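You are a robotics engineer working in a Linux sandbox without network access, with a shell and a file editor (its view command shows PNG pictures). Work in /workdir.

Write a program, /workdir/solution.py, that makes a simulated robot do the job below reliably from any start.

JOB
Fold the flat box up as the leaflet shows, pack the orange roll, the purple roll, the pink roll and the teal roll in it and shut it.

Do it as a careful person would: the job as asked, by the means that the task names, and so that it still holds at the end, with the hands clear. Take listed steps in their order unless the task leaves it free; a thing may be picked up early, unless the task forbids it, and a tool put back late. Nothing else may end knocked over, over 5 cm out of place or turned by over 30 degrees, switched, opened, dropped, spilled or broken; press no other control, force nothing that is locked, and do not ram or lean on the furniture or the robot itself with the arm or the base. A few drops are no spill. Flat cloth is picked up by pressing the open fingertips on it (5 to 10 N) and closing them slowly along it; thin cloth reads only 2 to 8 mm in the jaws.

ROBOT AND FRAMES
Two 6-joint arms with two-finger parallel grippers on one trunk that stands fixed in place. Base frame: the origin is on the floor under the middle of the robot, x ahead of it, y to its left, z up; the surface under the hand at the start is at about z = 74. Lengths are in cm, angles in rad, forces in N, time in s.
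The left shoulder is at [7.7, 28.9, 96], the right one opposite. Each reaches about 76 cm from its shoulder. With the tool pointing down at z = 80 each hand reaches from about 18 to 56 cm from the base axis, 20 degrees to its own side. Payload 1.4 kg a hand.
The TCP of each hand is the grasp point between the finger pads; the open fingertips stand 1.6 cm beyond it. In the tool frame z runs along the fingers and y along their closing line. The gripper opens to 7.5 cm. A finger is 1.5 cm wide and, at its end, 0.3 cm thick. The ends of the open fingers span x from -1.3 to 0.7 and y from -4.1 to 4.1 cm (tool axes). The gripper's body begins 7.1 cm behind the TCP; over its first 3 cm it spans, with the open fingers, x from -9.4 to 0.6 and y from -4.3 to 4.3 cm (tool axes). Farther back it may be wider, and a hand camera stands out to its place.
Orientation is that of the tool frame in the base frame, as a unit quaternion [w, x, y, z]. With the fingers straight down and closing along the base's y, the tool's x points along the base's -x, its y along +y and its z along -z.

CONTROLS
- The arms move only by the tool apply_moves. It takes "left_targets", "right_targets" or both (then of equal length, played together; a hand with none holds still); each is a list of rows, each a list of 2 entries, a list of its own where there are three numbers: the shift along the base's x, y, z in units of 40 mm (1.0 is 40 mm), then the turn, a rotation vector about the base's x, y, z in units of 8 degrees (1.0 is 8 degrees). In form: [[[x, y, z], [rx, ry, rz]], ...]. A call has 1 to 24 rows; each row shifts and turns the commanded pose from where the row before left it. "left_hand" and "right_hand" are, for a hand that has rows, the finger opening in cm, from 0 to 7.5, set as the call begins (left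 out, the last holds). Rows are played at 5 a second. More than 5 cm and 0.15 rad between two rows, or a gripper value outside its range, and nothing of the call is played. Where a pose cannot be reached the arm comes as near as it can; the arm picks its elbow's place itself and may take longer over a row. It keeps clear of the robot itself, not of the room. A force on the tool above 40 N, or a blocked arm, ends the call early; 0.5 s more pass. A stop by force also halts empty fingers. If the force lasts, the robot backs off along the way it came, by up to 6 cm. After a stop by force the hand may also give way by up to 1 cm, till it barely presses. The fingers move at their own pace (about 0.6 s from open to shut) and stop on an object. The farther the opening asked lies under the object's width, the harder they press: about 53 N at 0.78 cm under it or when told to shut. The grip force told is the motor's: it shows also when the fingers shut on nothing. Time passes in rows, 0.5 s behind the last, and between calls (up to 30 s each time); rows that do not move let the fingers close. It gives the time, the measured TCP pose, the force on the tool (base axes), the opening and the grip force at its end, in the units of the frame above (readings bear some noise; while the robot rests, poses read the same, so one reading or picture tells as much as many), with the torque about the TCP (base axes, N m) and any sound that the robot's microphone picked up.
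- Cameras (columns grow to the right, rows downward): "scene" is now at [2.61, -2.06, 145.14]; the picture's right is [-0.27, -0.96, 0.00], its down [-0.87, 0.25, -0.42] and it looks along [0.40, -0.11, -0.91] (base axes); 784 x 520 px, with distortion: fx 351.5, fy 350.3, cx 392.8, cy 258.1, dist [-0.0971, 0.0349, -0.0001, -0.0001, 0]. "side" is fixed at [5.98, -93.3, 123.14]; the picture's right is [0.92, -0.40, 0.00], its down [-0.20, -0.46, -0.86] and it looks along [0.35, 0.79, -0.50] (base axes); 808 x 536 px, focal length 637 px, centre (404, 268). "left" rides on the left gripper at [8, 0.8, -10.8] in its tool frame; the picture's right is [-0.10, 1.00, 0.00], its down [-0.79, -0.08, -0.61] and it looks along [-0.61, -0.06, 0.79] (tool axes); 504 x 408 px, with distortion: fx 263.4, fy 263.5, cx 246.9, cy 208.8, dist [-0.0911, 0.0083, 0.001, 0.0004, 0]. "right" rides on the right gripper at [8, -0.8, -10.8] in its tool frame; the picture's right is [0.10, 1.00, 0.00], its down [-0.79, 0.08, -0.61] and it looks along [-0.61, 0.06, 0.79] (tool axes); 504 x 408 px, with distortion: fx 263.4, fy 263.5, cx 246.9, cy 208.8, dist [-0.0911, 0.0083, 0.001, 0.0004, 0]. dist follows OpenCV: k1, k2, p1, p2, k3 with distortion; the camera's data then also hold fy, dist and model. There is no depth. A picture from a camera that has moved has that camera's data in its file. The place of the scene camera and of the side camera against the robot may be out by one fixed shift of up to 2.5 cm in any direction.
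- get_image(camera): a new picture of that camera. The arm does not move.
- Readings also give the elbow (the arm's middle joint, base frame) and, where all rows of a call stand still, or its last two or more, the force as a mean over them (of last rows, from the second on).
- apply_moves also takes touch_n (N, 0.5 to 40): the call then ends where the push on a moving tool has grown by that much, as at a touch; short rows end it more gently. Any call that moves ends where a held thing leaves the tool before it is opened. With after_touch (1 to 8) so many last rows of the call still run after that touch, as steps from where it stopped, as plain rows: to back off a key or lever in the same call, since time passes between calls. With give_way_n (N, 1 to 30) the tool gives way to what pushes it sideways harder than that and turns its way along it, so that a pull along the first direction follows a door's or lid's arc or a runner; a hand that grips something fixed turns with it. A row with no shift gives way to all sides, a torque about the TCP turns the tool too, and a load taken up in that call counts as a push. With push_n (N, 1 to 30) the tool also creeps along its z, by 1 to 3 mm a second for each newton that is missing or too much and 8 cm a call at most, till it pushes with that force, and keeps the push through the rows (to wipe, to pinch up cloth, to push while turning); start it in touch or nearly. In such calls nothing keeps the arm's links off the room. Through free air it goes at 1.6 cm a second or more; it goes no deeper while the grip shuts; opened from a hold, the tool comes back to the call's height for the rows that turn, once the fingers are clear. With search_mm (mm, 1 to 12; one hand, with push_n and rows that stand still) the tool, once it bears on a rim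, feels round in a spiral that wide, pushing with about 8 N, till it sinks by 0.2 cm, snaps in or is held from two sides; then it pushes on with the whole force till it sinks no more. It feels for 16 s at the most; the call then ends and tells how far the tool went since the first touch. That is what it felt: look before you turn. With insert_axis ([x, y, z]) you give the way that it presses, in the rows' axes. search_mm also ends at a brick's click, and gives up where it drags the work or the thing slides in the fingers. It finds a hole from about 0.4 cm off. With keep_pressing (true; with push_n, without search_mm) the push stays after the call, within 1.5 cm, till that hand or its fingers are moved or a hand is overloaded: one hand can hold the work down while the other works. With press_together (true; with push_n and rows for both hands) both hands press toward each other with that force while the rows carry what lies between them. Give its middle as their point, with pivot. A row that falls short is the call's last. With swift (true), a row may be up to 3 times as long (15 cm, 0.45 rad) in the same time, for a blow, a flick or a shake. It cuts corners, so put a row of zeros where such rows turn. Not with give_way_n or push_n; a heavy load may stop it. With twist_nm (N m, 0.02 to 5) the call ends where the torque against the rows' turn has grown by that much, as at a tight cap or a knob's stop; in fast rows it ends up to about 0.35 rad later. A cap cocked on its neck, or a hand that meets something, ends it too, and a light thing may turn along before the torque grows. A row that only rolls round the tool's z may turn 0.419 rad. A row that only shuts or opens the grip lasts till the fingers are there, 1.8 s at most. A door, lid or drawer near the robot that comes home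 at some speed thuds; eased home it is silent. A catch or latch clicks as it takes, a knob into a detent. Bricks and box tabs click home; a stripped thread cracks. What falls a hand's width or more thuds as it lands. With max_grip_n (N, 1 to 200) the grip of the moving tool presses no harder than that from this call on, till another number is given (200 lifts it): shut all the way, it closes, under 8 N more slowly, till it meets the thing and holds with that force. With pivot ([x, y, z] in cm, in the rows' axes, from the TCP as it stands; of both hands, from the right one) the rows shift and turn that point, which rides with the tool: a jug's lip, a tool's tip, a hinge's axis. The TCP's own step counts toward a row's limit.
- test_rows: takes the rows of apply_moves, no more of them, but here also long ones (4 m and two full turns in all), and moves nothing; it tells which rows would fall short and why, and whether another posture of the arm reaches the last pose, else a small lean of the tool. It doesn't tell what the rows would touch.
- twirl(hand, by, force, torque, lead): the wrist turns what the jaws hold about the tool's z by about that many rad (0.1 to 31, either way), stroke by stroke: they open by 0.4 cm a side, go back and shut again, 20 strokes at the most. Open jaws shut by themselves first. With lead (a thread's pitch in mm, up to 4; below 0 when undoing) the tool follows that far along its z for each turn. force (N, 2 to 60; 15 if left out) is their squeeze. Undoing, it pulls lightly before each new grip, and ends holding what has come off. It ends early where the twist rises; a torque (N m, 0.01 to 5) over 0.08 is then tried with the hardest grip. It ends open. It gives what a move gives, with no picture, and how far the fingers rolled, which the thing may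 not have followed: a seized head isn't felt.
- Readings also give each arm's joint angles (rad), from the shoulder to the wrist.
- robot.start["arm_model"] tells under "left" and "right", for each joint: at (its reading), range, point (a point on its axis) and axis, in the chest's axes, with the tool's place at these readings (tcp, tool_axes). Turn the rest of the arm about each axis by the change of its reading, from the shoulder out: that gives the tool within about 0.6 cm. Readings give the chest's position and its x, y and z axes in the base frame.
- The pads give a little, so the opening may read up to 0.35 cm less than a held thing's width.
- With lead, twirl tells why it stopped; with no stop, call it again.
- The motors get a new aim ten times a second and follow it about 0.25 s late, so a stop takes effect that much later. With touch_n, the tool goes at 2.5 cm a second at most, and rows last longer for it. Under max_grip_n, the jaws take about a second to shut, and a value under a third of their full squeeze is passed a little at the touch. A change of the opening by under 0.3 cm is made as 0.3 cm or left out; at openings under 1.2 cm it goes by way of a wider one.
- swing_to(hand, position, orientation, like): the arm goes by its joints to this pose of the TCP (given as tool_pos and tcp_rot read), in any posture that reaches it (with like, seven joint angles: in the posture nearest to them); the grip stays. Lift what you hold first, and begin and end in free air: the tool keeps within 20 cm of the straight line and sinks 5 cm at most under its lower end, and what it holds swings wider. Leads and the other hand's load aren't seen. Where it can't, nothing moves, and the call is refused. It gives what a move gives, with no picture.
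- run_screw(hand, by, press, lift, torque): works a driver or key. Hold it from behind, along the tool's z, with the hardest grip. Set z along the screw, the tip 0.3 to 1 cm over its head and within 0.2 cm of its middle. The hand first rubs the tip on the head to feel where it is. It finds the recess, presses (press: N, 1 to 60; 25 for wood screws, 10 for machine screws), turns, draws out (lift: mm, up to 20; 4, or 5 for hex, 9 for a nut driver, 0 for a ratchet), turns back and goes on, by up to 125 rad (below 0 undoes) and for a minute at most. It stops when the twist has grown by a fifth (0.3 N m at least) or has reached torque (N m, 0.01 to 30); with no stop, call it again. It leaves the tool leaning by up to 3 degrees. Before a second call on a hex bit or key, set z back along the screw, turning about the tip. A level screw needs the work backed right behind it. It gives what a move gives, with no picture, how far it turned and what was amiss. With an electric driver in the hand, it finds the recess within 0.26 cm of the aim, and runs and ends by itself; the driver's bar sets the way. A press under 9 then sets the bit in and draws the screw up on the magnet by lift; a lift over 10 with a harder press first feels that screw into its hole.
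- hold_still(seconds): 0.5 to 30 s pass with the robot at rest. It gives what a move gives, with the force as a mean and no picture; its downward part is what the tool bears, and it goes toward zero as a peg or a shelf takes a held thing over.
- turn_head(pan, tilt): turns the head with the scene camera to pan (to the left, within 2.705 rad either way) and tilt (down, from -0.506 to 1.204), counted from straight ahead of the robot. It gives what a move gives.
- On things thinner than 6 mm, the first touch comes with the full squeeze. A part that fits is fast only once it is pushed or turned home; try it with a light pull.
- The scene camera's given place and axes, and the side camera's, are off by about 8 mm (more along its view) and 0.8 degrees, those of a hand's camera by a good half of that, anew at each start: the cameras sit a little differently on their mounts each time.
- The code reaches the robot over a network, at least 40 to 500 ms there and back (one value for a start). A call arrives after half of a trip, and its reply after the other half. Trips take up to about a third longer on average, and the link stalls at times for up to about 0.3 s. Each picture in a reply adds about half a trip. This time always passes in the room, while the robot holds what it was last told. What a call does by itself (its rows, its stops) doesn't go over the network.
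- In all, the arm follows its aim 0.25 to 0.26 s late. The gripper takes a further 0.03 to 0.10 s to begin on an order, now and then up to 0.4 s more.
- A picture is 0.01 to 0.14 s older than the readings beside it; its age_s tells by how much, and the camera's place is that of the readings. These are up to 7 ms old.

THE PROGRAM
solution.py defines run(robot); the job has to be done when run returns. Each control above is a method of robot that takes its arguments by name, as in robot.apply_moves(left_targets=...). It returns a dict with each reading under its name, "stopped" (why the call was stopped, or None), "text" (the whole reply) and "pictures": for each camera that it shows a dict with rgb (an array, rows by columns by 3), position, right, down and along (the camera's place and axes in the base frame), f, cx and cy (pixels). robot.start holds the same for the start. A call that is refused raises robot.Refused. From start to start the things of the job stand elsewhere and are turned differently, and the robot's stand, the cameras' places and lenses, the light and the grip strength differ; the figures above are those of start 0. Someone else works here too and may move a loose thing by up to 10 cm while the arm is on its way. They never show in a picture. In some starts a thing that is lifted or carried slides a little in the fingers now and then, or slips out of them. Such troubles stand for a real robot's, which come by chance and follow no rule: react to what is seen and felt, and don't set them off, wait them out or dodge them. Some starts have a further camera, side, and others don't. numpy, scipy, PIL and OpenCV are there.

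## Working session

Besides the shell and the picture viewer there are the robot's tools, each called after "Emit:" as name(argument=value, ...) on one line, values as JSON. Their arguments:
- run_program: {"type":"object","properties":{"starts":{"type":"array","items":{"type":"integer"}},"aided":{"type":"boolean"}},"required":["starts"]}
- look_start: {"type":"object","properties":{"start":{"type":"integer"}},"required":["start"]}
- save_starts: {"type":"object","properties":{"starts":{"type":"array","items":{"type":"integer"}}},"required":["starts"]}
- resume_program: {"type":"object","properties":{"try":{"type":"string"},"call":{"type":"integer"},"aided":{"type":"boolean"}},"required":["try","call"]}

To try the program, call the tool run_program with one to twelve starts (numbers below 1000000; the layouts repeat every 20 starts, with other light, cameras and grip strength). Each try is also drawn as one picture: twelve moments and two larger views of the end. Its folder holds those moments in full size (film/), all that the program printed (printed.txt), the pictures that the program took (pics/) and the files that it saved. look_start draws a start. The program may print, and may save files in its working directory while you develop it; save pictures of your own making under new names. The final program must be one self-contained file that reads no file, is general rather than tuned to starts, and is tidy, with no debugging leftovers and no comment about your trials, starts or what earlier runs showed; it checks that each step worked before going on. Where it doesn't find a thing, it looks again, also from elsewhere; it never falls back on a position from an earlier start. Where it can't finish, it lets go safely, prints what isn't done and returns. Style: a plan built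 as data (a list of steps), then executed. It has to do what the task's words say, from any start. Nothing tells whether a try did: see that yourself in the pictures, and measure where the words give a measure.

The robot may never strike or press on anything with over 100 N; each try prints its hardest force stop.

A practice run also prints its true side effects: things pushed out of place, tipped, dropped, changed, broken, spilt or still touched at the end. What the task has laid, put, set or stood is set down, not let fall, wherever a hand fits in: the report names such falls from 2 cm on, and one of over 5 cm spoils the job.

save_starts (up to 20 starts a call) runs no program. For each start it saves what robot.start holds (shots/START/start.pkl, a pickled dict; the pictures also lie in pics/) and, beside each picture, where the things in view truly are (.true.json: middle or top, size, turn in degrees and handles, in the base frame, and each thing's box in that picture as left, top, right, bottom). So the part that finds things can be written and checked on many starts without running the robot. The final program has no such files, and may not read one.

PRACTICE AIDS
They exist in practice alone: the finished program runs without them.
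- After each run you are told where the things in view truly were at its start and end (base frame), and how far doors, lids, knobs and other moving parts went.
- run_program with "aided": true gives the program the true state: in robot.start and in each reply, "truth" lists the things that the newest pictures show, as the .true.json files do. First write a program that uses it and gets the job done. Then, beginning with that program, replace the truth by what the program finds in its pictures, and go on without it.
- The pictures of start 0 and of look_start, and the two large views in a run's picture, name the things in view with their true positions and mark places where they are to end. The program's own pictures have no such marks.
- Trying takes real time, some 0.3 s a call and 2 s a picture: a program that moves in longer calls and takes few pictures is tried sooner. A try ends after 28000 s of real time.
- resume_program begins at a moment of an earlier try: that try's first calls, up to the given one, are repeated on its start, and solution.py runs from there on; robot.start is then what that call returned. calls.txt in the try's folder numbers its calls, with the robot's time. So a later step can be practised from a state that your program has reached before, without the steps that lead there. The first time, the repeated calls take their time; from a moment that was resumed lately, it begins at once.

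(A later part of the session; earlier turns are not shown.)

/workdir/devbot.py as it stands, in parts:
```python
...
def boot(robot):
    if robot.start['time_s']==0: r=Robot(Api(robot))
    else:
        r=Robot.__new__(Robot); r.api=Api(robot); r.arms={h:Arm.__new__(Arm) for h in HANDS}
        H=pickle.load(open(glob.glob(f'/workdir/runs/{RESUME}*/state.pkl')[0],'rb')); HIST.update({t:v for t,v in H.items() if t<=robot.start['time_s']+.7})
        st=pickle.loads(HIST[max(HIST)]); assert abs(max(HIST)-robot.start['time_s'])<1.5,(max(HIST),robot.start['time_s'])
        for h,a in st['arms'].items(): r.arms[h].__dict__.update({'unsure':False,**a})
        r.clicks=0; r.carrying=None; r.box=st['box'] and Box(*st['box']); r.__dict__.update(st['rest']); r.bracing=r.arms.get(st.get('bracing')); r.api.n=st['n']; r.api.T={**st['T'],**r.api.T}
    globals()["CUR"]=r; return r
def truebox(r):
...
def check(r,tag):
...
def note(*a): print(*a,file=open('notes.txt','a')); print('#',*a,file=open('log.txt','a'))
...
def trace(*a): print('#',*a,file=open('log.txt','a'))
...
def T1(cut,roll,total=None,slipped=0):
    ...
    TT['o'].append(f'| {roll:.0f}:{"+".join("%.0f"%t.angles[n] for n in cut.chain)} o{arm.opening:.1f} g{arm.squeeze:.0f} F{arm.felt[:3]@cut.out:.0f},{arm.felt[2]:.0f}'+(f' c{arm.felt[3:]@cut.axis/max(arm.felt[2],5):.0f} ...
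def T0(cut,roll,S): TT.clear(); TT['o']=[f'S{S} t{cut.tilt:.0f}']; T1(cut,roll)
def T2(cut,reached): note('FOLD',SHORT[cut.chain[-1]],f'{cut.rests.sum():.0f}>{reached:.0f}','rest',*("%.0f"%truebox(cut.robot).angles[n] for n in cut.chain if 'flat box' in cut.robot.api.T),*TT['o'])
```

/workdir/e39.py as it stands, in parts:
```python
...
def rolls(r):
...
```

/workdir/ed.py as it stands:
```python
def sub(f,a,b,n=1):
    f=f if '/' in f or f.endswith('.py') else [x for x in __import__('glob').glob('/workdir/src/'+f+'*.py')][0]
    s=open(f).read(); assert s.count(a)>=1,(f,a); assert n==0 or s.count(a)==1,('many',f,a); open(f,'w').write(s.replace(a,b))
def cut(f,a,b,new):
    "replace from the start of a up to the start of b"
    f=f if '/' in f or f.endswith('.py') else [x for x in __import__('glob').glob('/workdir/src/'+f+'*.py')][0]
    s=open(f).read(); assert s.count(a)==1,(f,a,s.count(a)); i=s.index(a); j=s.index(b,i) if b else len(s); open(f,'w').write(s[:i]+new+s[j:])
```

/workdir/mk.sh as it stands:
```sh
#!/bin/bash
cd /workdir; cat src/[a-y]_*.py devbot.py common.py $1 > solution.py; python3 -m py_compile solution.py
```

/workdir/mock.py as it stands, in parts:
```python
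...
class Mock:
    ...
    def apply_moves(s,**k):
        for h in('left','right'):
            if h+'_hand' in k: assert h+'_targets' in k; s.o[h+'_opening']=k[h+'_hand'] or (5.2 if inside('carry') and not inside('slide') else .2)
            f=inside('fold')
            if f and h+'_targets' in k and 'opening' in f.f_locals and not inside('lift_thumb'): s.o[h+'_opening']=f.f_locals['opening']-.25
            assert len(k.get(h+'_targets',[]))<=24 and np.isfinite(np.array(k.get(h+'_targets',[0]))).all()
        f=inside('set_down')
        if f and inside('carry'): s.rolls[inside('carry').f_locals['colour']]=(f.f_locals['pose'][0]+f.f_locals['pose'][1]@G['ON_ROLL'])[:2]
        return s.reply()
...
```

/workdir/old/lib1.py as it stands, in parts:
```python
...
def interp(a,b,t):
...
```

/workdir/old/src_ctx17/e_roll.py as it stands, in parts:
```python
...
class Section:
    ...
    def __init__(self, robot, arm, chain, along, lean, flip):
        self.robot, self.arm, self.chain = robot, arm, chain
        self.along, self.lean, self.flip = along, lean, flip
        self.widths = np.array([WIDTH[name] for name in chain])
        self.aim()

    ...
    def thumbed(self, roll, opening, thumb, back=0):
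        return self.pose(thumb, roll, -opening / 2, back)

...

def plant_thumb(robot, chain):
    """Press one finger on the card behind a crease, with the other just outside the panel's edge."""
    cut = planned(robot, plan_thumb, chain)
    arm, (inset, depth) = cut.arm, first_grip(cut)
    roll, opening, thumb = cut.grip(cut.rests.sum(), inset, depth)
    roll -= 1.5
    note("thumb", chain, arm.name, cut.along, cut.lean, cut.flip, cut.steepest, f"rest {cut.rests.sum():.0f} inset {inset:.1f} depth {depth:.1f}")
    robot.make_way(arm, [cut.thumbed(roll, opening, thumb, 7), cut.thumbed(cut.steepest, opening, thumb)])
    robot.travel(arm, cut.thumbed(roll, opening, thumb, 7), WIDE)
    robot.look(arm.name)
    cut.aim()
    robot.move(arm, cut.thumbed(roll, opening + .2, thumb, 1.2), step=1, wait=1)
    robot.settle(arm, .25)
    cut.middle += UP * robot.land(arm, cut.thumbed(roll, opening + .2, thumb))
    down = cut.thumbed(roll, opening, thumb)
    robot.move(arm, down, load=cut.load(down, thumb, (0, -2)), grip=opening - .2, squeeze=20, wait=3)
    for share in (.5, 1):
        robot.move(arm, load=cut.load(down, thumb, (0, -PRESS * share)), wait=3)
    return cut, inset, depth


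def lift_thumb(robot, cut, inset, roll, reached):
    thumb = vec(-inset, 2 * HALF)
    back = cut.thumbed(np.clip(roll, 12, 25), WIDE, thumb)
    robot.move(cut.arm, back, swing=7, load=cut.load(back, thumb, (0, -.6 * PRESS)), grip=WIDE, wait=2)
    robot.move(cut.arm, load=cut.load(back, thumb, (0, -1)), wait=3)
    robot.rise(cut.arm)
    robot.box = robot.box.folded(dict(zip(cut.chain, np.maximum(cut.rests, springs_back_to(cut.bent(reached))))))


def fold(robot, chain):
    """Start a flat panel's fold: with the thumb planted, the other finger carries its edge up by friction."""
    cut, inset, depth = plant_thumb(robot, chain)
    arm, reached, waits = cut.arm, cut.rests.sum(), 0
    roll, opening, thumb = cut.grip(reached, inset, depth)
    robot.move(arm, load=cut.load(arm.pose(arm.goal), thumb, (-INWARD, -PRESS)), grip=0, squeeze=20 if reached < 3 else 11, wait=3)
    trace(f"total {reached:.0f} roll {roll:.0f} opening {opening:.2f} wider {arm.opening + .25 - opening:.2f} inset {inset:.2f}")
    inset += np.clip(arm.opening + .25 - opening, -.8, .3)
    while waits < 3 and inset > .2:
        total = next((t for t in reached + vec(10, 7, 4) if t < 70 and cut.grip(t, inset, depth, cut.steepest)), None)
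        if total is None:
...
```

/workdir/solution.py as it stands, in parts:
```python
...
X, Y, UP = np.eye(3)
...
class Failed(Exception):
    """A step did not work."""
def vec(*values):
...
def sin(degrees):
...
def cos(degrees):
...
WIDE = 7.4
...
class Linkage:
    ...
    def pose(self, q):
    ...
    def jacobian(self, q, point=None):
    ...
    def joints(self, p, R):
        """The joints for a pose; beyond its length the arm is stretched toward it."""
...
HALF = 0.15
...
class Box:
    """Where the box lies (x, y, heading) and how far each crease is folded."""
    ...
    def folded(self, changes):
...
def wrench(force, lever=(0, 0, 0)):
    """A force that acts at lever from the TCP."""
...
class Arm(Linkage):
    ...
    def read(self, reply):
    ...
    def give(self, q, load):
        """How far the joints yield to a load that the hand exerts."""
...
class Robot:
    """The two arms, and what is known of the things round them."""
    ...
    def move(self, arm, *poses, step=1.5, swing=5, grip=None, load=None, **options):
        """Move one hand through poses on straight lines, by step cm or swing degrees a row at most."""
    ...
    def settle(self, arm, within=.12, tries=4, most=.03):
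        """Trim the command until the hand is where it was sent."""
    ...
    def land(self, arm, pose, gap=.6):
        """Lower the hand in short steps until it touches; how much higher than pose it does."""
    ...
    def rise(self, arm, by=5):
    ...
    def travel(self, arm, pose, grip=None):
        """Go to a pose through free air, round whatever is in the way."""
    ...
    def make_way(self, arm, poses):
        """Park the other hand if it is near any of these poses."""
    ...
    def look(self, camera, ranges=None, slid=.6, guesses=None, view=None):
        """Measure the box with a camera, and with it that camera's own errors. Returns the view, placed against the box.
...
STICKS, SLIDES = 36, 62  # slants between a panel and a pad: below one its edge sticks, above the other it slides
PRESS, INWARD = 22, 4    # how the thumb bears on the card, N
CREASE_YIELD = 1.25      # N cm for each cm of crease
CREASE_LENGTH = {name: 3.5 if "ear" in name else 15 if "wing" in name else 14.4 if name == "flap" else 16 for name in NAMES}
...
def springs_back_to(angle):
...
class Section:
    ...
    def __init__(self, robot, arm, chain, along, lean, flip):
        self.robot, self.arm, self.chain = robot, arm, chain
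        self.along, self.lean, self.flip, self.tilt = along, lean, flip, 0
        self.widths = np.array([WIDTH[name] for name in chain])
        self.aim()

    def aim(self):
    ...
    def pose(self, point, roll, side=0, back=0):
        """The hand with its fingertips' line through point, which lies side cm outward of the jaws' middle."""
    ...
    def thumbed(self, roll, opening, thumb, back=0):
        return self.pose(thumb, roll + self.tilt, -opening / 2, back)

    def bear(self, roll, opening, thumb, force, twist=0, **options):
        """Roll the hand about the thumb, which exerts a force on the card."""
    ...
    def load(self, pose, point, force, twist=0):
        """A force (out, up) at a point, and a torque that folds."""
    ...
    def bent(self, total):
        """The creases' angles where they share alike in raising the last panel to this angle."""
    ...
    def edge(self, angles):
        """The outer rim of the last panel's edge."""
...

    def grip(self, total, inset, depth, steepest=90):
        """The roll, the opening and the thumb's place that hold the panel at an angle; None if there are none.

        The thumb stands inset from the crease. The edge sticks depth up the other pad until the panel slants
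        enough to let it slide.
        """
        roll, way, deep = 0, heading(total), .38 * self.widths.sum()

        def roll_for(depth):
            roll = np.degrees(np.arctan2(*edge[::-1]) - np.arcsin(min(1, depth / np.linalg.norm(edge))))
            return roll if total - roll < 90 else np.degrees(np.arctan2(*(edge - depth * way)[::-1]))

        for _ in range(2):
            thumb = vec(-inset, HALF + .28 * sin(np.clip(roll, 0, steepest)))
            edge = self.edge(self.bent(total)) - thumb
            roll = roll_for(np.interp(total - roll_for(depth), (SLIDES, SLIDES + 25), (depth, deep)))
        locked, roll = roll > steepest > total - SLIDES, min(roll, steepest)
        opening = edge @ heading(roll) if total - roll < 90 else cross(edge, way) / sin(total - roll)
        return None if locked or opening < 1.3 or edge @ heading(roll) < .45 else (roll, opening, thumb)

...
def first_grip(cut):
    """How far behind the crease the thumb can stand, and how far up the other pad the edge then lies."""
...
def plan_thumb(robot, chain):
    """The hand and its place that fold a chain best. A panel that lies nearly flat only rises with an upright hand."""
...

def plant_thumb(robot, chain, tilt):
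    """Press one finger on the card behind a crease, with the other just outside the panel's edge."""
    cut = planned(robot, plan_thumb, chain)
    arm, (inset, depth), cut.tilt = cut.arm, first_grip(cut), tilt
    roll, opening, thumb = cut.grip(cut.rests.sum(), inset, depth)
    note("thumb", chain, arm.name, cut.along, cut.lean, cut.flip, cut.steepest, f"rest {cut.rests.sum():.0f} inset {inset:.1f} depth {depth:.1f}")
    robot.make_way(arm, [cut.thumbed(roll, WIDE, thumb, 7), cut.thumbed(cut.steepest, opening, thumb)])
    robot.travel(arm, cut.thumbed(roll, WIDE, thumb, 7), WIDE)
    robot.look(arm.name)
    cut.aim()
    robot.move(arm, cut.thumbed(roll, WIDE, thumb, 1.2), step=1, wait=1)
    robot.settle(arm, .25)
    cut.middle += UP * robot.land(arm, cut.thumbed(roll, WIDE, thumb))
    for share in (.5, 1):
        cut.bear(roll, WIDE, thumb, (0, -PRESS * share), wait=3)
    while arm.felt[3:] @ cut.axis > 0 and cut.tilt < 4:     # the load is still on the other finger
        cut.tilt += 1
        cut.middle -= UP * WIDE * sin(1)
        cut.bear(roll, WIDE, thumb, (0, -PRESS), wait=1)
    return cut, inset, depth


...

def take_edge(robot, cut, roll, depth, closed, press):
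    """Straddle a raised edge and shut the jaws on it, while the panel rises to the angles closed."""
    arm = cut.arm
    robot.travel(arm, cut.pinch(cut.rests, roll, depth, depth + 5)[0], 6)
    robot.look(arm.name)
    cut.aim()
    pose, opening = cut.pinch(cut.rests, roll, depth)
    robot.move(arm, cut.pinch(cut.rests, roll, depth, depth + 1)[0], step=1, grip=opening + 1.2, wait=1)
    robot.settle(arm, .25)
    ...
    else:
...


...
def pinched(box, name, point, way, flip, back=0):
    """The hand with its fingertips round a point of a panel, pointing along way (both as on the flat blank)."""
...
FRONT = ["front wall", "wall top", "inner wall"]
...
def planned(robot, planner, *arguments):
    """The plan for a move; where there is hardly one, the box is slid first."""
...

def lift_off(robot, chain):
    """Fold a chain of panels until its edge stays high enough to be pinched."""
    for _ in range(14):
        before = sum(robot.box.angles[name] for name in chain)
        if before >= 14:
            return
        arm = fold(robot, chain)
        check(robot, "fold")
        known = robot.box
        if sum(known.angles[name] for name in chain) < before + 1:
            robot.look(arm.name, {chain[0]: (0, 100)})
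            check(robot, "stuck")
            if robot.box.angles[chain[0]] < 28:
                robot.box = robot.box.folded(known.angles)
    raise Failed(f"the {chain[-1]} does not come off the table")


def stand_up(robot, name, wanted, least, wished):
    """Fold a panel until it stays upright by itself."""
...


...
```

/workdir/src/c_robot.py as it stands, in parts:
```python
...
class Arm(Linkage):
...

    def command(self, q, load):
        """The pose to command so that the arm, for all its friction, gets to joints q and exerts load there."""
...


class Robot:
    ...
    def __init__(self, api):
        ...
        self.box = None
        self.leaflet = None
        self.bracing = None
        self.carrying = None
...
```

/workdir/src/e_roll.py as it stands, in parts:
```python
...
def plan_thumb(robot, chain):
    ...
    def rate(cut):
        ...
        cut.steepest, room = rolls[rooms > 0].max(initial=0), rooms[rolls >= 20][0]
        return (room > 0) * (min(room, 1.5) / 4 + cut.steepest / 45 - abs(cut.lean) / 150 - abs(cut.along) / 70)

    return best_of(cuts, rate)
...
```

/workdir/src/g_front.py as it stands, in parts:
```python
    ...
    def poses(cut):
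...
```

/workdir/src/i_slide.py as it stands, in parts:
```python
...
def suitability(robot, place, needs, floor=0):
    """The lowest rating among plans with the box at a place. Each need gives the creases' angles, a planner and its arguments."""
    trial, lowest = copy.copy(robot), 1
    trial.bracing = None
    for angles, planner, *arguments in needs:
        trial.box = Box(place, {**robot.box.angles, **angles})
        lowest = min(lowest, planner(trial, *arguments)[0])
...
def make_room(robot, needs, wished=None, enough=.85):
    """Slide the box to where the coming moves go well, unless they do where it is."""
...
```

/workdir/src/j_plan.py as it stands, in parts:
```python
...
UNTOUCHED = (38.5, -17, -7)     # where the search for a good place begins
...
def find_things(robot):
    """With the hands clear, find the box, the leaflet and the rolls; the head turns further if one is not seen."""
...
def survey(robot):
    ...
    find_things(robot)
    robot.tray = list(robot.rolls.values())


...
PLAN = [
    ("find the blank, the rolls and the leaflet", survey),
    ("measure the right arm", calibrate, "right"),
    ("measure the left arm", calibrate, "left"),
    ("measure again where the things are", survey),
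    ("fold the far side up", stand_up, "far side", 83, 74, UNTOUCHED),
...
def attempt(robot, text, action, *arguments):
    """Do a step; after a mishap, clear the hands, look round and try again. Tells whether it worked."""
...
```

```bash
cd /workdir && cat src/g_front.py src/f_twist.py
```

```text
# ---------------------------------------------------------------- rolling the front wall over the ears

FRONT = ["front wall", "wall top", "inner wall"]
WALL_TOP = 4.22

# The outer finger holds the front wall while the inner one comes over it. Each row: the wall's angle, how far up it
# the outer fingertip is, the hand's roll, its opening, and the outward force and the torque that it exerts.
UNDER = vec(17, 3.1, -45, WIDE, 0, 0)
LIFTING = np.array([(47, 3.0, -49, WIDE, -4, 20), (66, 3.0, -54, WIDE, -5, 20), (85, 2.9, -58, WIDE, -5.5, 20),
                    (88, 2.7, -66, 6.6, -4, 14), (89, 2.7, -66, 5.8, -4, 14), (90, 2.7, -66, 5.0, -4, 14), (90, 2.7, -64, 4.3, -4, 14)])
ROLLING = np.array([(90, 2.7, -52, 3.7, -3, 12), (89, 2.7, -38, 3.5, -2, 12), (88, 2.7, -26, 3.4, -1, 12),
                    (88, 2.7, -16, 3.2, 0, 10), (88, 2.2, -5, 3.0, 0, 8)])
CLOSING = np.array([(89, 2.1, 0, opening, -1, 8) for opening in (2.9, 2.5, 2.1, 1.7, 1.35)])
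SHEARING = np.array([(90, 2.1, roll, 1 + roll / 30, -1, 8 + 5 * roll) for roll in (0, 4, 8, 12)])


CLOSED, LIFTED = vec(6, 47, 12), vec(52, 48, 0)     # the three creases as the edge is taken, and with the wall raised


def base_hold(robot, arm, poses, press, ys):
    """Where the other hand can press the base down, out of the way of these poses; None if nowhere."""
    holds = (brace_pose(robot, robot.other(arm), [(x, y) for x in (0, -3, 3)], joints_of(arm, poses), press) for y in ys)
    return next((hold for hold in holds if hold is not None), None)


def front_cuts(robot):
    return [cut for cut in sections(robot, FRONT) if cut.arm.name == "left"]


def curled(roll):
    return vec(9, roll + 71, 10)


def plan_raise(robot):
    rolls = np.arange(10, 31, 5)

    def pose(cut, angles, back=0):
        return cut.pinch(angles, angles.sum() - 90, pinch_depth(cut, -25), back)[0]

    def rate(cut):
        poses = [cut.pinch(cut.rests, -25, pinch_depth(cut, -25), back)[0] for back in (6, 0)] + [pose(cut, LIFTED)]
        rooms = np.minimum.accumulate(cut.room(poses + [pose(cut, curled(roll)) for roll in rolls], 4, 0, NAMES))[3:]
        cut.most = rolls[rooms > 0].max(initial=0)
        return cut.most and (cut.most + 15 - abs(cut.lean) / 3 - abs(cut.along)) / 32

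    rating, cut = best_of(front_cuts(robot), rate)
    poses = [pose(cut, CLOSED, 7), pose(cut, curled(cut.most)), pose(cut, LIFTED), pose(cut, LIFTED, 5)]
    hold = base_hold(robot, cut.arm, poses, 20, (0, -2, -4, -6)) if rating > 0 else None
    return rating * (hold is not None), (cut, hold)


def raise_front(robot):
    """Pinch the inner wall's lifted edge, crease the wall top by it, and then the front wall."""
    cut, hold = planned(robot, plan_raise)
    arm, deep, over = cut.arm, pinch_depth(cut, -25), curled(cut.most)
    note("raise", arm.name, cut.along, cut.lean, cut.flip, cut.most, round(deep, 1))
    brace(robot, robot.other(arm), hold, 20, .15 * robot.box.R[:, 1])
    take_edge(robot, cut, -25, deep, CLOSED, 0)

    def bend(angles, force, twist):
        goal = cut.pinch(angles, angles.sum() - 90, deep)[0]
        if arm.margin(arm.joints(*goal)) > 0:
            robot.move(arm, goal, step=.5, swing=5, load=cut.load(goal, cut.corners(angles)[1], force, twist), wait=2)

    for angles in np.linspace(CLOSED, over, 6):
        bend(angles, (-5, -1.5), 20)
    eased = vec(12, 60, 3)
    bend(eased, (0, 3), 5)
    for angles in np.linspace(eased, LIFTED, 4)[1:]:
        bend(angles, 4.8 * heading(angles[0] + 90), 0)
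    rests = np.maximum(cut.rests, springs_back_to(np.maximum(over, LIFTED)))
    bend(rests, (0, 0), 0)
    robot.move(arm, grip=4, wait=3)
    robot.move(arm, cut.pinch(rests, rests.sum() - 90, deep, 5)[0], step=1.2)
    robot.box = robot.box.folded(dict(zip(FRONT, rests)))


def on_front(cut, angle, height, roll, opening, *_, back=0):
    """The hand with its outer finger against the front wall."""
    tip = height * heading(angle) + HALF * heading(angle - 90)
    corner = (WIDTH["front wall"] + .2) * heading(angle) + HALF * heading(angle - 90)
    tip = tip + heading(roll) * max(0, (corner - tip) @ heading(roll))
    return cut.pose(tip, roll, opening / 2, back)


def plan_roll(robot):
    def poses(cut):
        return [on_front(cut, *UNDER, back=6)] + [on_front(cut, *stage) for stage in (UNDER, *LIFTING, *ROLLING, *SHEARING[::3])]

    def rate(cut):
        room = cut.room(poses(cut), 5, 8, NAMES).min()
        return (room > 0) * (min(room, 1) + 2 - abs(cut.lean) / 20 - abs(cut.along) / 5) / 1.8

    rating, cut = best_of(front_cuts(robot), rate)
    hold = base_hold(robot, cut.arm, poses(cut)[::3] + poses(cut)[-1:], 20, (0, -2, -4, -6)) if rating > 0 else None
    return rating * (hold is not None), (cut, hold)


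def roll_front(robot):
    """Raise the front wall with one finger, turn the inner wall down with the other and squeeze the tabs home."""
    cut, hold = planned(robot, plan_roll)
    arm = cut.arm
    note("roll", arm.name, cut.along, cut.lean, cut.flip)
    brace(robot, robot.other(arm), hold, 20, .15 * robot.box.R[:, 1])
    robot.travel(arm, on_front(cut, *UNDER, back=6), WIDE)
    robot.look(arm.name)
    cut.aim()
    robot.move(arm, on_front(cut, *UNDER), step=1, wait=1)
    robot.settle(arm, .25)
    robot.box = robot.box.folded({"front wall": 50, "wall top": 50, "inner wall": 40})
    inward = 0

    def go(stage, push=0, **options):
        """Go to a stage with a downward push; how far outward and upward of it the hand stays."""
        trace(stage, round(inward, 1), round(push, 1))
        goal = on_front(cut, *stage)
        load = cut.load(goal, (0, 0), (stage[4] - 1.5 * inward, -push), stage[5] + 5 * inward)
        try:
            robot.move(arm, goal, step=.5, swing=4, load=load, **{"grip": stage[3], "squeeze": 200, "wait": 1, **options})
        except Stopped:
            pass
        error = arm.now[0] - goal[0] + TIP * (arm.now[1] - goal[1])[:, 2]
        return error @ cut.out, error[2]

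    for stage in LIFTING:
        for _ in range(3):
            out = go(stage)[0]
            if stage[0] < 80 or out < .35:
                break
            inward = min(inward + min(out, 1), 2)
        if out > 1.5 and stage[0] > 80:
            raise Failed("the front wall does not rise")
    push = 0
    for stage in ROLLING:
        for _ in range(9 if stage[1] < 2.5 else 2):
            up = go(stage, push)[1]
            if up < .3:
                break
            push = min(push + min(3 * up, 2.5), 22)
    if up > .6:
        raise Failed("the inner wall does not go down")
    push, inward = push / 2 * (up > -1), 0
    for stage in CLOSING:
        for _ in range(3):
            up = go(stage, push)[1]
            push = np.clip(push + np.clip(2 * up, -2, 2), -2, 15)
            if up < .4:
                break
    for stage in SHEARING:
        go(stage, 4, grip=0, squeeze=22, wait=2 if stage[2] else 5)
    robot.move(arm, grip=3, load=arm.load * [1, 1, 1, 0, 0, 0], wait=3)
    robot.move(arm, wait=2)
    robot.rise(arm, 6)
    let_go(robot)
    robot.box = robot.box.folded(dict.fromkeys(FRONT + ["far side", "near side", "far front ear", "near front ear"], 89))
    return arm


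def on_wall_top(box, R):
    return placed(box.at((0, 8.2, WALL_TOP + .1)), R)


def plan_press(robot):
    def rate(option):
        arm, lean, R = option
        room = merit(robot, arm, [lifted(on_wall_top(robot.box, R), by) for by in (0, 5)], other=False, press=15)
        return min(room, 1) * (1.5 - abs(lean) / 40 - .3 * (arm.name == "left"))

    return best_of([(arm, lean, tool(robot.box.R[:, 0], 0, lean, flip))
                    for arm in robot.arms.values() for lean in (0, -15, 15) for flip in (1, -1)], rate)


def press_home(robot):
    """Press on the wall top with both fingertips until the inner wall's tabs are home in their slots."""
    arm, _, R = planned(robot, plan_press)
    robot.make_way(arm, [lifted(on_wall_top(robot.box, R), by) for by in (0, 5)])
    robot.travel(arm, lifted(on_wall_top(robot.box, R), 5), WIDE)
    robot.look(arm.name)
    pose = on_wall_top(robot.box, R)
    robot.move(arm, lifted(pose, 1), wait=1)
    robot.settle(arm, .2)
    pose = lifted(pose, robot.land(arm, pose))
    for force in (5, 10, 15, 20, 24, 28):
        robot.move(arm, pose, load=wrench(-UP * force, TIP * R[:, 2]), wait=1)
    robot.move(arm, wait=4)
    robot.rise(arm)
    return arm


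# ---------------------------------------------------------------- folding a raised panel, with the other hand holding the box

BRACING = [(tool(turn(UP, heading) @ X, roll, lean), np.hypot(roll, lean))
           for heading in range(0, 360, 30) for roll in (0, 15, -15, 30, -30, 45, -45) for lean in (0, 20, -20, -40)]


def pinched(box, name, point, way, flip, back=0):
    """The hand with its fingertips round a point of a panel, pointing along way (both as on the flat blank)."""
    R = box.turns[NAMES.index(name)] @ np.c_[np.cross(UP * flip, way), UP * flip, way]
    return placed(box.on(name, point), R, (0, 0, TIP + back))


def brace_pose(robot, arm, spots, partner, press=5, later=()):
    """A pose that presses the shut fingers on one of these spots; None if there is none.

    It keeps clear of the other arm at the joints partner, and also serves with the box as it is to be later.
    """
    if robot.bracing is arm and not later and robot.clearance(arm, arm.goal, 0, touching=NAMES, other=partner) > 0:
        return arm.pose(arm.goal)
    box = robot.box
    tips = [box.at((*spot, 2 * HALF)[:3]) for spot in spots]
    poses = [placed(tip, R) for tip in tips for R, _ in BRACING]
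    p, R = (np.array(part) for part in zip(*poses))
    q = np.array([arm.joints(*pose) for pose in [(p, R), (p + 5 * UP, R)] + [carried((p, R), box, each, "base") for each in later]])
    reach, upright = np.minimum(arm.margin(q).min(0) * 10 - .6, 2), np.tile([1.5 - slant / 50 for _, slant in BRACING], len(tips))
    reach[np.min([arm.pose(joints)[0][:, 0] for joints in q], 0) < SURE_TABLE] = 0
    flat = [name for name, R, gap in zip(NAMES, box.turns, box.distances(tips[0])) if R[2, 2] > cos(15) or gap < 1.5]
    best = 0, None
    for i in np.argsort(-reach - upright):
        if reach[i] > 0 and reach[i] + upright[i] > best[0]:
            room = min(reach[i], robot.clearance(arm, q[:2, i], 0, None, flat, partner, press, -.5).min(),
                       *(robot.clearance(arm, joints, 0, each, flat, False, press, .3) for joints, each in zip(q[2:, i], later)))
            best = max(best, ((room > 0) * (room + upright[i]), poses[i]), key=lambda pair: pair[0])
    return best[1]


def brace(robot, arm, pose, press=5, slant=0):
    """Hold the box down with one hand."""
    if robot.bracing is arm and np.allclose(pose[0], arm.pose(arm.goal)[0]):
        return
    let_go(robot)
    note("brace", arm.name, ((pose[0] + TIP * pose[1][:, 2] - robot.box.origin) @ robot.box.R).round(1), (pose[1][:, 2] @ robot.box.R).round(1))
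    robot.make_way(arm, [pose, lifted(pose, 6)])
    robot.travel(arm, lifted(pose, 5), 0)
    pose = lifted(pose, robot.land(arm, pose))
    for force in np.r_[np.arange(7, press - 2, 7), press + vec(0, 3, 6, 9)]:
        robot.move(arm, pose, load=wrench((slant - UP) * force, TIP * pose[1][:, 2]), wait=2)
        if force >= press and (arm.felt[2] > .75 * press or np.linalg.norm(arm.told[0] - pose[0]) > 7.8):
            break
    robot.bracing = arm


def let_go(robot):
    arm, robot.bracing = robot.bracing, None
    if arm:
        robot.move(arm, wait=4)
        robot.rise(arm)


def ear_grips(name):
    """Ways to pinch an ear near its end (point, way, flip), each with the angle at which the inner finger meets the side."""
    side, end = np.sign(PANELS[name][1])
    out, depth = 4.05 if end > 0 else 3.65, 1.75
    for slant in (0, -12, 12, -25, -35):
        way = vec(-side * cos(slant), end * sin(slant), 0)
        for flip in (1, -1):
            edge_slant = slant + 45 * (np.cross(UP * flip, way)[1] * end > 0)
            room = out - .55 - depth * np.tan(np.radians(edge_slant))
            yield (vec(side * (12.07 - depth), end * (8.3 + out), 0), way, flip), min(180 - np.degrees(np.arctan2(.9, room)), 165)


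def on_ear(box, name, grip, angle, back=None):
    """The hand that holds an ear at an angle; with back, it is astride the ear as that stands, so far above it."""
    pose = pinched(box.folded({PANELS[name][0]: 90, name: angle}), name, *grip)
    return pose if back is None else placed(box.on(name, grip[0]), pose[1], (0, 0, TIP + back))


def plan_ear(robot, name):
    box, wall, side = robot.box, PANELS[name][0], np.sign(PANELS[name][1][0])
    rest = box.angles[name]

    def span(arm, grip, most):
        angles = np.arange(most, rest - 1, -7.)[::-1]
        q = joints_of(arm, [on_ear(box, name, grip, a) for a in angles] + [on_ear(box, name, grip, a, 6) for a in angles[:5]])
        room = np.minimum(arm.margin(q) * 10 - .6, robot.clearance(arm, q, 3, None, [name, wall], False) - .5)
        for first in np.flatnonzero(np.minimum(room[:5], room[len(angles):]) > 0)[:1]:
            angles = angles[first:first + np.argmax(np.r_[room[first:len(angles)], -1] < 0)]
            if springs_back_to(angles[-1]) > max(rest + 2, 70):
                yield angles[-1] - first - 4 * abs(grip[1][1]) - 3 * (robot.bracing is arm), arm, grip, angles

    spots = [(-6 * side, 15.5), (0, 15.5), (-6 * side, 11), (-5 * side, -5), (-5 * side, -18)]
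    options = [option for arm in robot.arms.values() for grip, most in ear_grips(name) for option in span(arm, grip, most)]
    for _, arm, grip, angles in sorted(options, key=lambda option: -option[0])[:8]:
        poses = [on_ear(box, name, grip, angles[0], 6), lifted(on_ear(box, name, grip, 90), 4)]
        hold = brace_pose(robot, robot.other(arm), spots, joints_of(arm, poses + [on_ear(box, name, grip, a) for a in angles[::-3]]))
        if hold is not None:
            return (angles[-1] - 125) / (32 if "back" in name else 22), (arm, grip, angles, hold)
    return 0, None


def fold_ear(robot, name):
    """Pinch an ear from above and turn it until it nearly lies on its side wall; it springs back to about a right angle."""
    arm, grip, angles, hold = planned(robot, plan_ear, name)

    def pose(angle, back=None):
        return on_ear(robot.box, name, grip, angle, back)

    note("ear", name, arm.name, *grip, angles[[0, -1]])
    brace(robot, robot.other(arm), hold)
    robot.travel(arm, pose(angles[0], 6), 5.5)
    robot.look(arm.name)
    robot.move(arm, pose(angles[0], 3), step=1, wait=1)
    robot.settle(arm, .25)
    robot.move(arm, pose(angles[0], 0), step=.7, wait=1)
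    robot.move(arm, pose(angles[0]), step=.5, grip=0, squeeze=200, wait=4)
    if not arm.pinches():
        raise Failed(f"the fingers missed the {name}")
    axis, done = robot.box.folded({PANELS[name][0]: 90}).crease(name)[1], 1
    while done < len(angles) and arm.felt[3:] @ -axis < 25:
        stop = max(min(done + 7, len(angles) - 3), done + 1)
        robot.move(arm, *map(pose, angles[done:stop]), swing=8, load=np.r_[0, 0, 0, 4 * axis], wait=1)
        done = stop
    rest = max(robot.box.angles[name], springs_back_to(angles[done - 1]))
    robot.box = robot.box.folded({name: rest})
    robot.move(arm, *map(pose, np.linspace(angles[done - 1], rest, 11)), pose(rest, 0), swing=8, wait=1)
    robot.move(arm, grip=3, wait=3)
    robot.move(arm, pose(rest, 3.5), step=1.2)
```

```bash
cd /workdir && export OMP_NUM_THREADS=1 OPENBLAS_NUM_THREADS=1 && cat > p1.py <<'EOF'
from ed import *
sub('e_roll','self.along, self.lean, self.flip, self.tilt = along, lean, flip, 0','self.along, self.lean, self.flip = along, lean, flip')
sub('e_roll','self.pose(thumb, roll + self.tilt, -opening / 2, back)','self.pose(thumb, roll, -opening / 2, back)')
sub('e_roll','''    def grip(self, total, inset''','''    def total_at(self, height):
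        """The last panel's angle when its edge is at this height."""
        totals = np.arange(0, 91, 5.)
        return np.interp(height, [self.edge(self.bent(total))[1] for total in totals], totals)

    def grip(self, total, inset''')
cut('e_roll','def plant_thumb','def take_edge','''def plant_thumb(robot, chain):
    """Press one finger on the card behind a crease, with the other on the table at the panel's edge."""
    cut = planned(robot, plan_thumb, chain)
    arm, (inset, depth) = cut.arm, first_grip(cut)
    roll, opening, thumb = cut.grip(cut.rests.sum(), inset, depth)
    roll -= 1.5
    note("thumb", chain, arm.name, cut.along, cut.lean, cut.flip, cut.steepest, f"rest {cut.rests.sum():.0f} inset {inset:.1f} depth {depth:.1f}")
    robot.make_way(arm, [cut.thumbed(roll, WIDE, thumb, 7), cut.thumbed(cut.steepest, opening, thumb)])
    robot.travel(arm, cut.thumbed(roll, WIDE, thumb, 7), WIDE)
    robot.look(arm.name)
    cut.aim()
    robot.move(arm, cut.thumbed(roll, WIDE, thumb, 1.2), step=1, wait=1)
    robot.settle(arm, .25)
    cut.middle += UP * robot.land(arm, cut.thumbed(roll, WIDE, thumb))
    cut.bear(roll, opening, thumb, (0, -2), grip=opening - .2, squeeze=20, wait=3)
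    for share in (.5, 1):
        cut.bear(roll, opening, thumb, (0, -PRESS * share), wait=3)
    return cut, inset, depth


def lift_thumb(robot, cut, inset, roll, reached, opening):
    for press in (.5 * PRESS, 1):
        cut.bear(np.clip(roll, 8, 25), opening, vec(-inset, 2 * HALF), (0, -press), swing=7, grip=opening, squeeze=20, wait=2)
    robot.rise(cut.arm)
    robot.box = robot.box.folded(dict(zip(cut.chain, np.maximum(cut.rests, springs_back_to(cut.bent(reached))))))


def fold(robot, chain, squeeze):
    """With the thumb planted, the other finger carries a panel's edge up by friction, until one of them slips."""
    cut, inset, depth = plant_thumb(robot, chain)
    arm, reached, squash = cut.arm, cut.rests.sum(), .015 * squeeze
    roll, opening, thumb = cut.grip(reached, inset, depth)
    cut.bear(roll - 1.5, opening, thumb, (-INWARD, -PRESS), grip=opening - 3, squeeze=squeeze, wait=3 + 2 * (squeeze < 8))
    T0(cut, roll, squeeze)
    inset += np.clip(arm.opening + squash - opening, -.8, .3)
    for total in np.arange(reached + 10, 85, 10):
        grip = inset > .2 and cut.grip(total, inset, depth, cut.steepest)
        if not grip or springs_back_to(cut.bent(reached)).sum() > PINCHED + 3:
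            break
        roll, opening, thumb = grip
        try:
            cut.bear(roll, opening, thumb, (-INWARD, -PRESS), 25, swing=4.5)
        except Stopped:
            break
        slipped = max(opening - squash - arm.opening, 0) / cos(roll)
        T1(cut, roll, total, slipped)
        if arm.squeeze < 1.2 or slipped > 1:
            break
        reached = max(reached, cut.total_at(2 * HALF + arm.opening * sin(roll)))
        inset -= slipped
        cut.middle -= cut.out * slipped
    lift_thumb(robot, cut, inset, roll, reached, arm.opening + .6)
    T2(cut, reached)


def flatten(robot, chain, most):
    """Push a steep panel over to the angle most: with the thumb planted, the other fingertip pushes its face."""
    cut, inset, depth = plant_thumb(robot, chain)
    arm, reached, roll = cut.arm, cut.rests.sum(), 0
    for total in np.linspace(reached, most, 8)[1:]:
        grip = cut.grip(total, inset, depth, cut.steepest)
        if not grip:
            break
        roll, opening, thumb = grip
        try:
            cut.bear(roll, opening, thumb, (-2, -PRESS), 10, swing=4.5, grip=opening - .25, squeeze=20, wait=1)
        except Stopped:
            break
        trace(f"total {total:.0f} roll {roll:.0f} opening {opening:.2f} wider {arm.opening + .25 - opening:.2f} inset {inset:.2f}")
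        reached = total
    lift_thumb(robot, cut, inset, roll, reached, WIDE)
    return arm


''')
sub('e_roll','''PRESS, INWARD = 22, 4    # how the thumb bears on the card, N
''','''PRESS, INWARD = 22, 3    # how the thumb bears on the card, N
PINCHED = 12             # from this angle on, an edge is high enough to be pinched
''')
cut('j_plan','def lift_off','def stand_up','''def lift_off(robot, chain):
    """Fold a chain of panels until its edge stays high enough to be pinched.

    A flat edge meets only the fingertip's rim and needs a hard squeeze; a raised one sticks to the pad under a light one.
    """
    hard = 20 if len(chain) == 1 else 13
    flat, raised = itertools.cycle((hard, hard, 9, hard + 4, 6)), itertools.cycle((6, 6, 10, hard))
    for _ in range(10):
        rest = sum(robot.box.angles[name] for name in chain)
        if rest >= PINCHED:
            return
        fold(robot, chain, next(flat if rest < 3 else raised))
    raise Failed(f"the {chain[-1]} does not come off the table")


''')
sub('devbot.py',"TT['o']=[f'S{S} t{cut.tilt:.0f}']","TT['o']=[f'S{S}']")
sub('devbot.py',"'rest',*(","'est %.0f'%sum(cut.robot.box.angles[n] for n in cut.chain),'rest',*(")
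EOF
python3 p1.py && cat > t31.py <<'EOF'
import pickle,numpy as np
G={'__name__':'s'}; exec(open('solution.py').read(),G); globals().update(G)
class A: pass
a=A(); a.start=pickle.load(open('shots/9/start.pkl','rb')); r=Robot(a)
for y in (-12,-24):
  for x in (30,33,36,39,42,44):
    r.box=Box((x,y,0)); out=[]
    for ch in (['far side'],['near side'],FRONT[1:],['far wing'],['near wing'],['flap']):
        rating,cut=plan_thumb(r,ch)
        if rating<=0: out.append('   --   '); continue
        inset,depth=first_grip(cut); f,o,th=cut.grip(0,inset,depth)
        L=[]
        for roll in (f,20):
            q=cut.arm.joints(*cut.thumbed(roll,o,th)); L.append(np.linalg.norm(cut.arm.jacobian(q)[:3]@cut.arm.give(q,wrench(-PRESS*UP))))
        out.append(f'{cut.arm.name[0]} {rating:.2f} L{L[0]:.1f}/{L[1]:.1f}')
    print(x,y,' | '.join(out))
EOF
./mk.sh e45.py && python3 t31.py
```

```text
30 -12 r 1.22 L6.2/9.7 |    --    | r 1.11 L7.2/9.9 | r 0.95 L5.2/9.8 |    --    | r 1.20 L3.2/4.7
33 -12 r 1.22 L7.0/10.6 |    --    | r 1.20 L7.5/10.1 | r 1.22 L6.0/11.0 |    --    | r 1.22 L3.5/5.0
36 -12 r 1.22 L7.8/11.6 | r 0.97 L4.1/5.2 | r 1.22 L7.8/10.3 | r 1.22 L6.8/11.8 | r 1.01 L4.0/4.9 | r 1.22 L4.2/5.6
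39 -12 r 1.22 L8.7/12.5 | r 1.22 L4.8/5.6 | r 1.22 L8.4/10.8 | r 1.22 L7.7/12.7 | r 1.22 L5.5/4.9 | r 1.22 L4.9/6.2
42 -12 r 1.20 L9.5/13.5 | r 1.11 L5.4/6.1 | r 1.18 L8.4/10.8 | r 1.22 L8.6/13.6 | r 1.22 L6.1/5.4 | r 1.22 L5.7/6.9
44 -12 r 1.20 L11.3/16.8 | r 1.11 L5.9/6.5 | r 0.90 L8.9/11.2 | r 1.22 L9.3/14.2 | r 1.11 L6.5/5.7 | r 1.22 L6.3/7.4
30 -24 r 1.22 L5.5/10.2 |    --    | r 1.18 L4.7/6.7 | r 1.22 L5.6/9.3 |    --    | r 1.18 L5.2/7.4
33 -24 r 1.22 L6.9/12.6 |    --    | r 1.22 L4.7/6.7 | r 1.22 L6.4/10.2 | r 1.07 L3.5/4.9 | r 1.22 L5.2/7.4
36 -24 r 1.22 L7.7/13.3 |    --    | r 1.22 L5.3/7.2 | r 1.22 L7.2/11.1 | r 1.22 L4.2/5.2 | r 1.22 L5.9/7.9
39 -24 r 1.22 L8.6/14.1 | r 1.22 L4.4/5.1 | r 1.22 L6.0/7.8 | r 1.22 L8.1/12.1 | r 1.22 L4.8/5.6 | r 1.22 L6.6/8.4
42 -24 r 1.22 L9.5/14.9 | r 1.22 L5.1/5.4 | r 1.22 L6.8/8.4 | r 1.22 L9.0/13.1 | r 1.18 L7.4/5.6 | r 1.22 L7.3/9.1
44 -24 r 1.22 L10.1/15.5 | r 1.22 L5.6/5.7 | r 1.22 L7.3/8.9 | r 1.22 L10.8/16.3 | r 1.09 L6.0/6.4 | r 1.22 L7.8/9.5
```

```bash
cd /workdir && export OMP_NUM_THREADS=1 OPENBLAS_NUM_THREADS=1 && cat > p1.py <<'EOF'
from ed import *
sub('e_roll','''        return (room > 0) * (min(room, 1.5) / 4 + cut.steepest / 45 - abs(cut.lean) / 150 - abs(cut.along) / 70)
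''','''        if room <= 0:
            return 0
        strain = max(cut.arm.lead(cut.arm.joints(*poses[1]), wrench(-PRESS * UP)) - 8.3, 0)
        return max(.05, min(room, 1.5) / 4 + cut.steepest / 45 - abs(cut.lean) / 150 - abs(cut.along) / 70 - strain / 3)
''')
sub('c_robot','''    def command(self, q, load):''','''    def lead(self, q, load):
        """How far the hand has to be sent beyond its place to exert a load."""
        return np.linalg.norm(self.jacobian(q)[:3] @ self.give(q, load))

    def command(self, q, load):''')
sub('i_slide','''    trial, lowest = copy.copy(robot), 1
''','''    trial, lowest = copy.copy(robot), 1
    if place[0] < min(robot.found_at - 3, 29):      # too near the table's edge
        return 0
''')
sub('c_robot','''        self.leaflet = None
        self.bracing''','''        self.found_at = 0
        self.leaflet = None
        self.bracing''')
sub('j_plan','''    robot.tray = list(robot.rolls.values())
''','''    robot.tray, robot.found_at = list(robot.rolls.values()), robot.box.place[0]
''')
sub('devbot.py',"r.clicks=0; r.carrying=None;","r.clicks=0; r.carrying=None; r.found_at=30;")
EOF
python3 p1.py && cat > e46.py <<'EOF'
RESUME=""
def run(robot):
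    r=boot(robot)
    for k in range(3): attempt(r,*PLAN[k])
    for i,chain in enumerate([['far side'],['near side'],FRONT[1:],['far wing'],['near wing'],['flap']]):
        try:
            make_room(r,[({},plan_thumb,chain)],UNTOUCHED)
            lift_off(r,chain); check(r,'lifted')
            t=truebox(r); r.box=r.box.folded({n:t.angles[n] for n in chain})
        except Failed as e: note('FAILED',e); find_things(r)
EOF
./mk.sh e46.py && sed -i "s/if f and h+'_targets' in k and 'opening' in f.f_locals and not inside('lift_thumb'): s.o\[h+'_opening'\]=f.f_locals\['opening'\]-.25/if f and h+'_targets' in k and 'opening' in f.f_locals and not inside('lift_thumb'): s.o[h+'_opening']=f.f_locals['opening']-f.f_locals['squash']; s.o[h+'_finger_force']=5/" mock.py && python3 mock.py 9 2>&1 | tail -5; cat /tmp/mock9/notes.txt | cut -c1-200 | head -30
```

```text
    t=truebox(r); r.box=r.box.folded({n:t.angles[n] for n in chain})
  File "solution.py", line 2350, in truebox
    T=r.api.T; b=T['flat box']
                 ~^^^^^^^^^^^^
KeyError: 'flat box'
cal right [0. 0. 0. 0. 0. 0.]
cal left [0. 0. 0. 0. 0. 0.]
room ['plan_thumb'] 0.33 1 [ 39. -16.  -5.]
slide [ 43.9 -13.4  10. ] [ 39. -16.  -5.] {'right': array([ -0., -30.,   0.]), 'left': array([ 0., 15.,  0.])}
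thumb ['far side'] right 0 0 -1 38.0 rest 0 inset 3.0 depth 0.0
FOLD fs 0>39 est 16 rest S20 | -2:None o6.60 g5 F0 | 3:10.0 o6.57 g5 F0 | 9:20.0 o6.48 g5 F0 | 14:30.0 o6.34 g5 F0 | 20:40.0 o6.14 g5 F0
53 lifted 39,-16,-5
```

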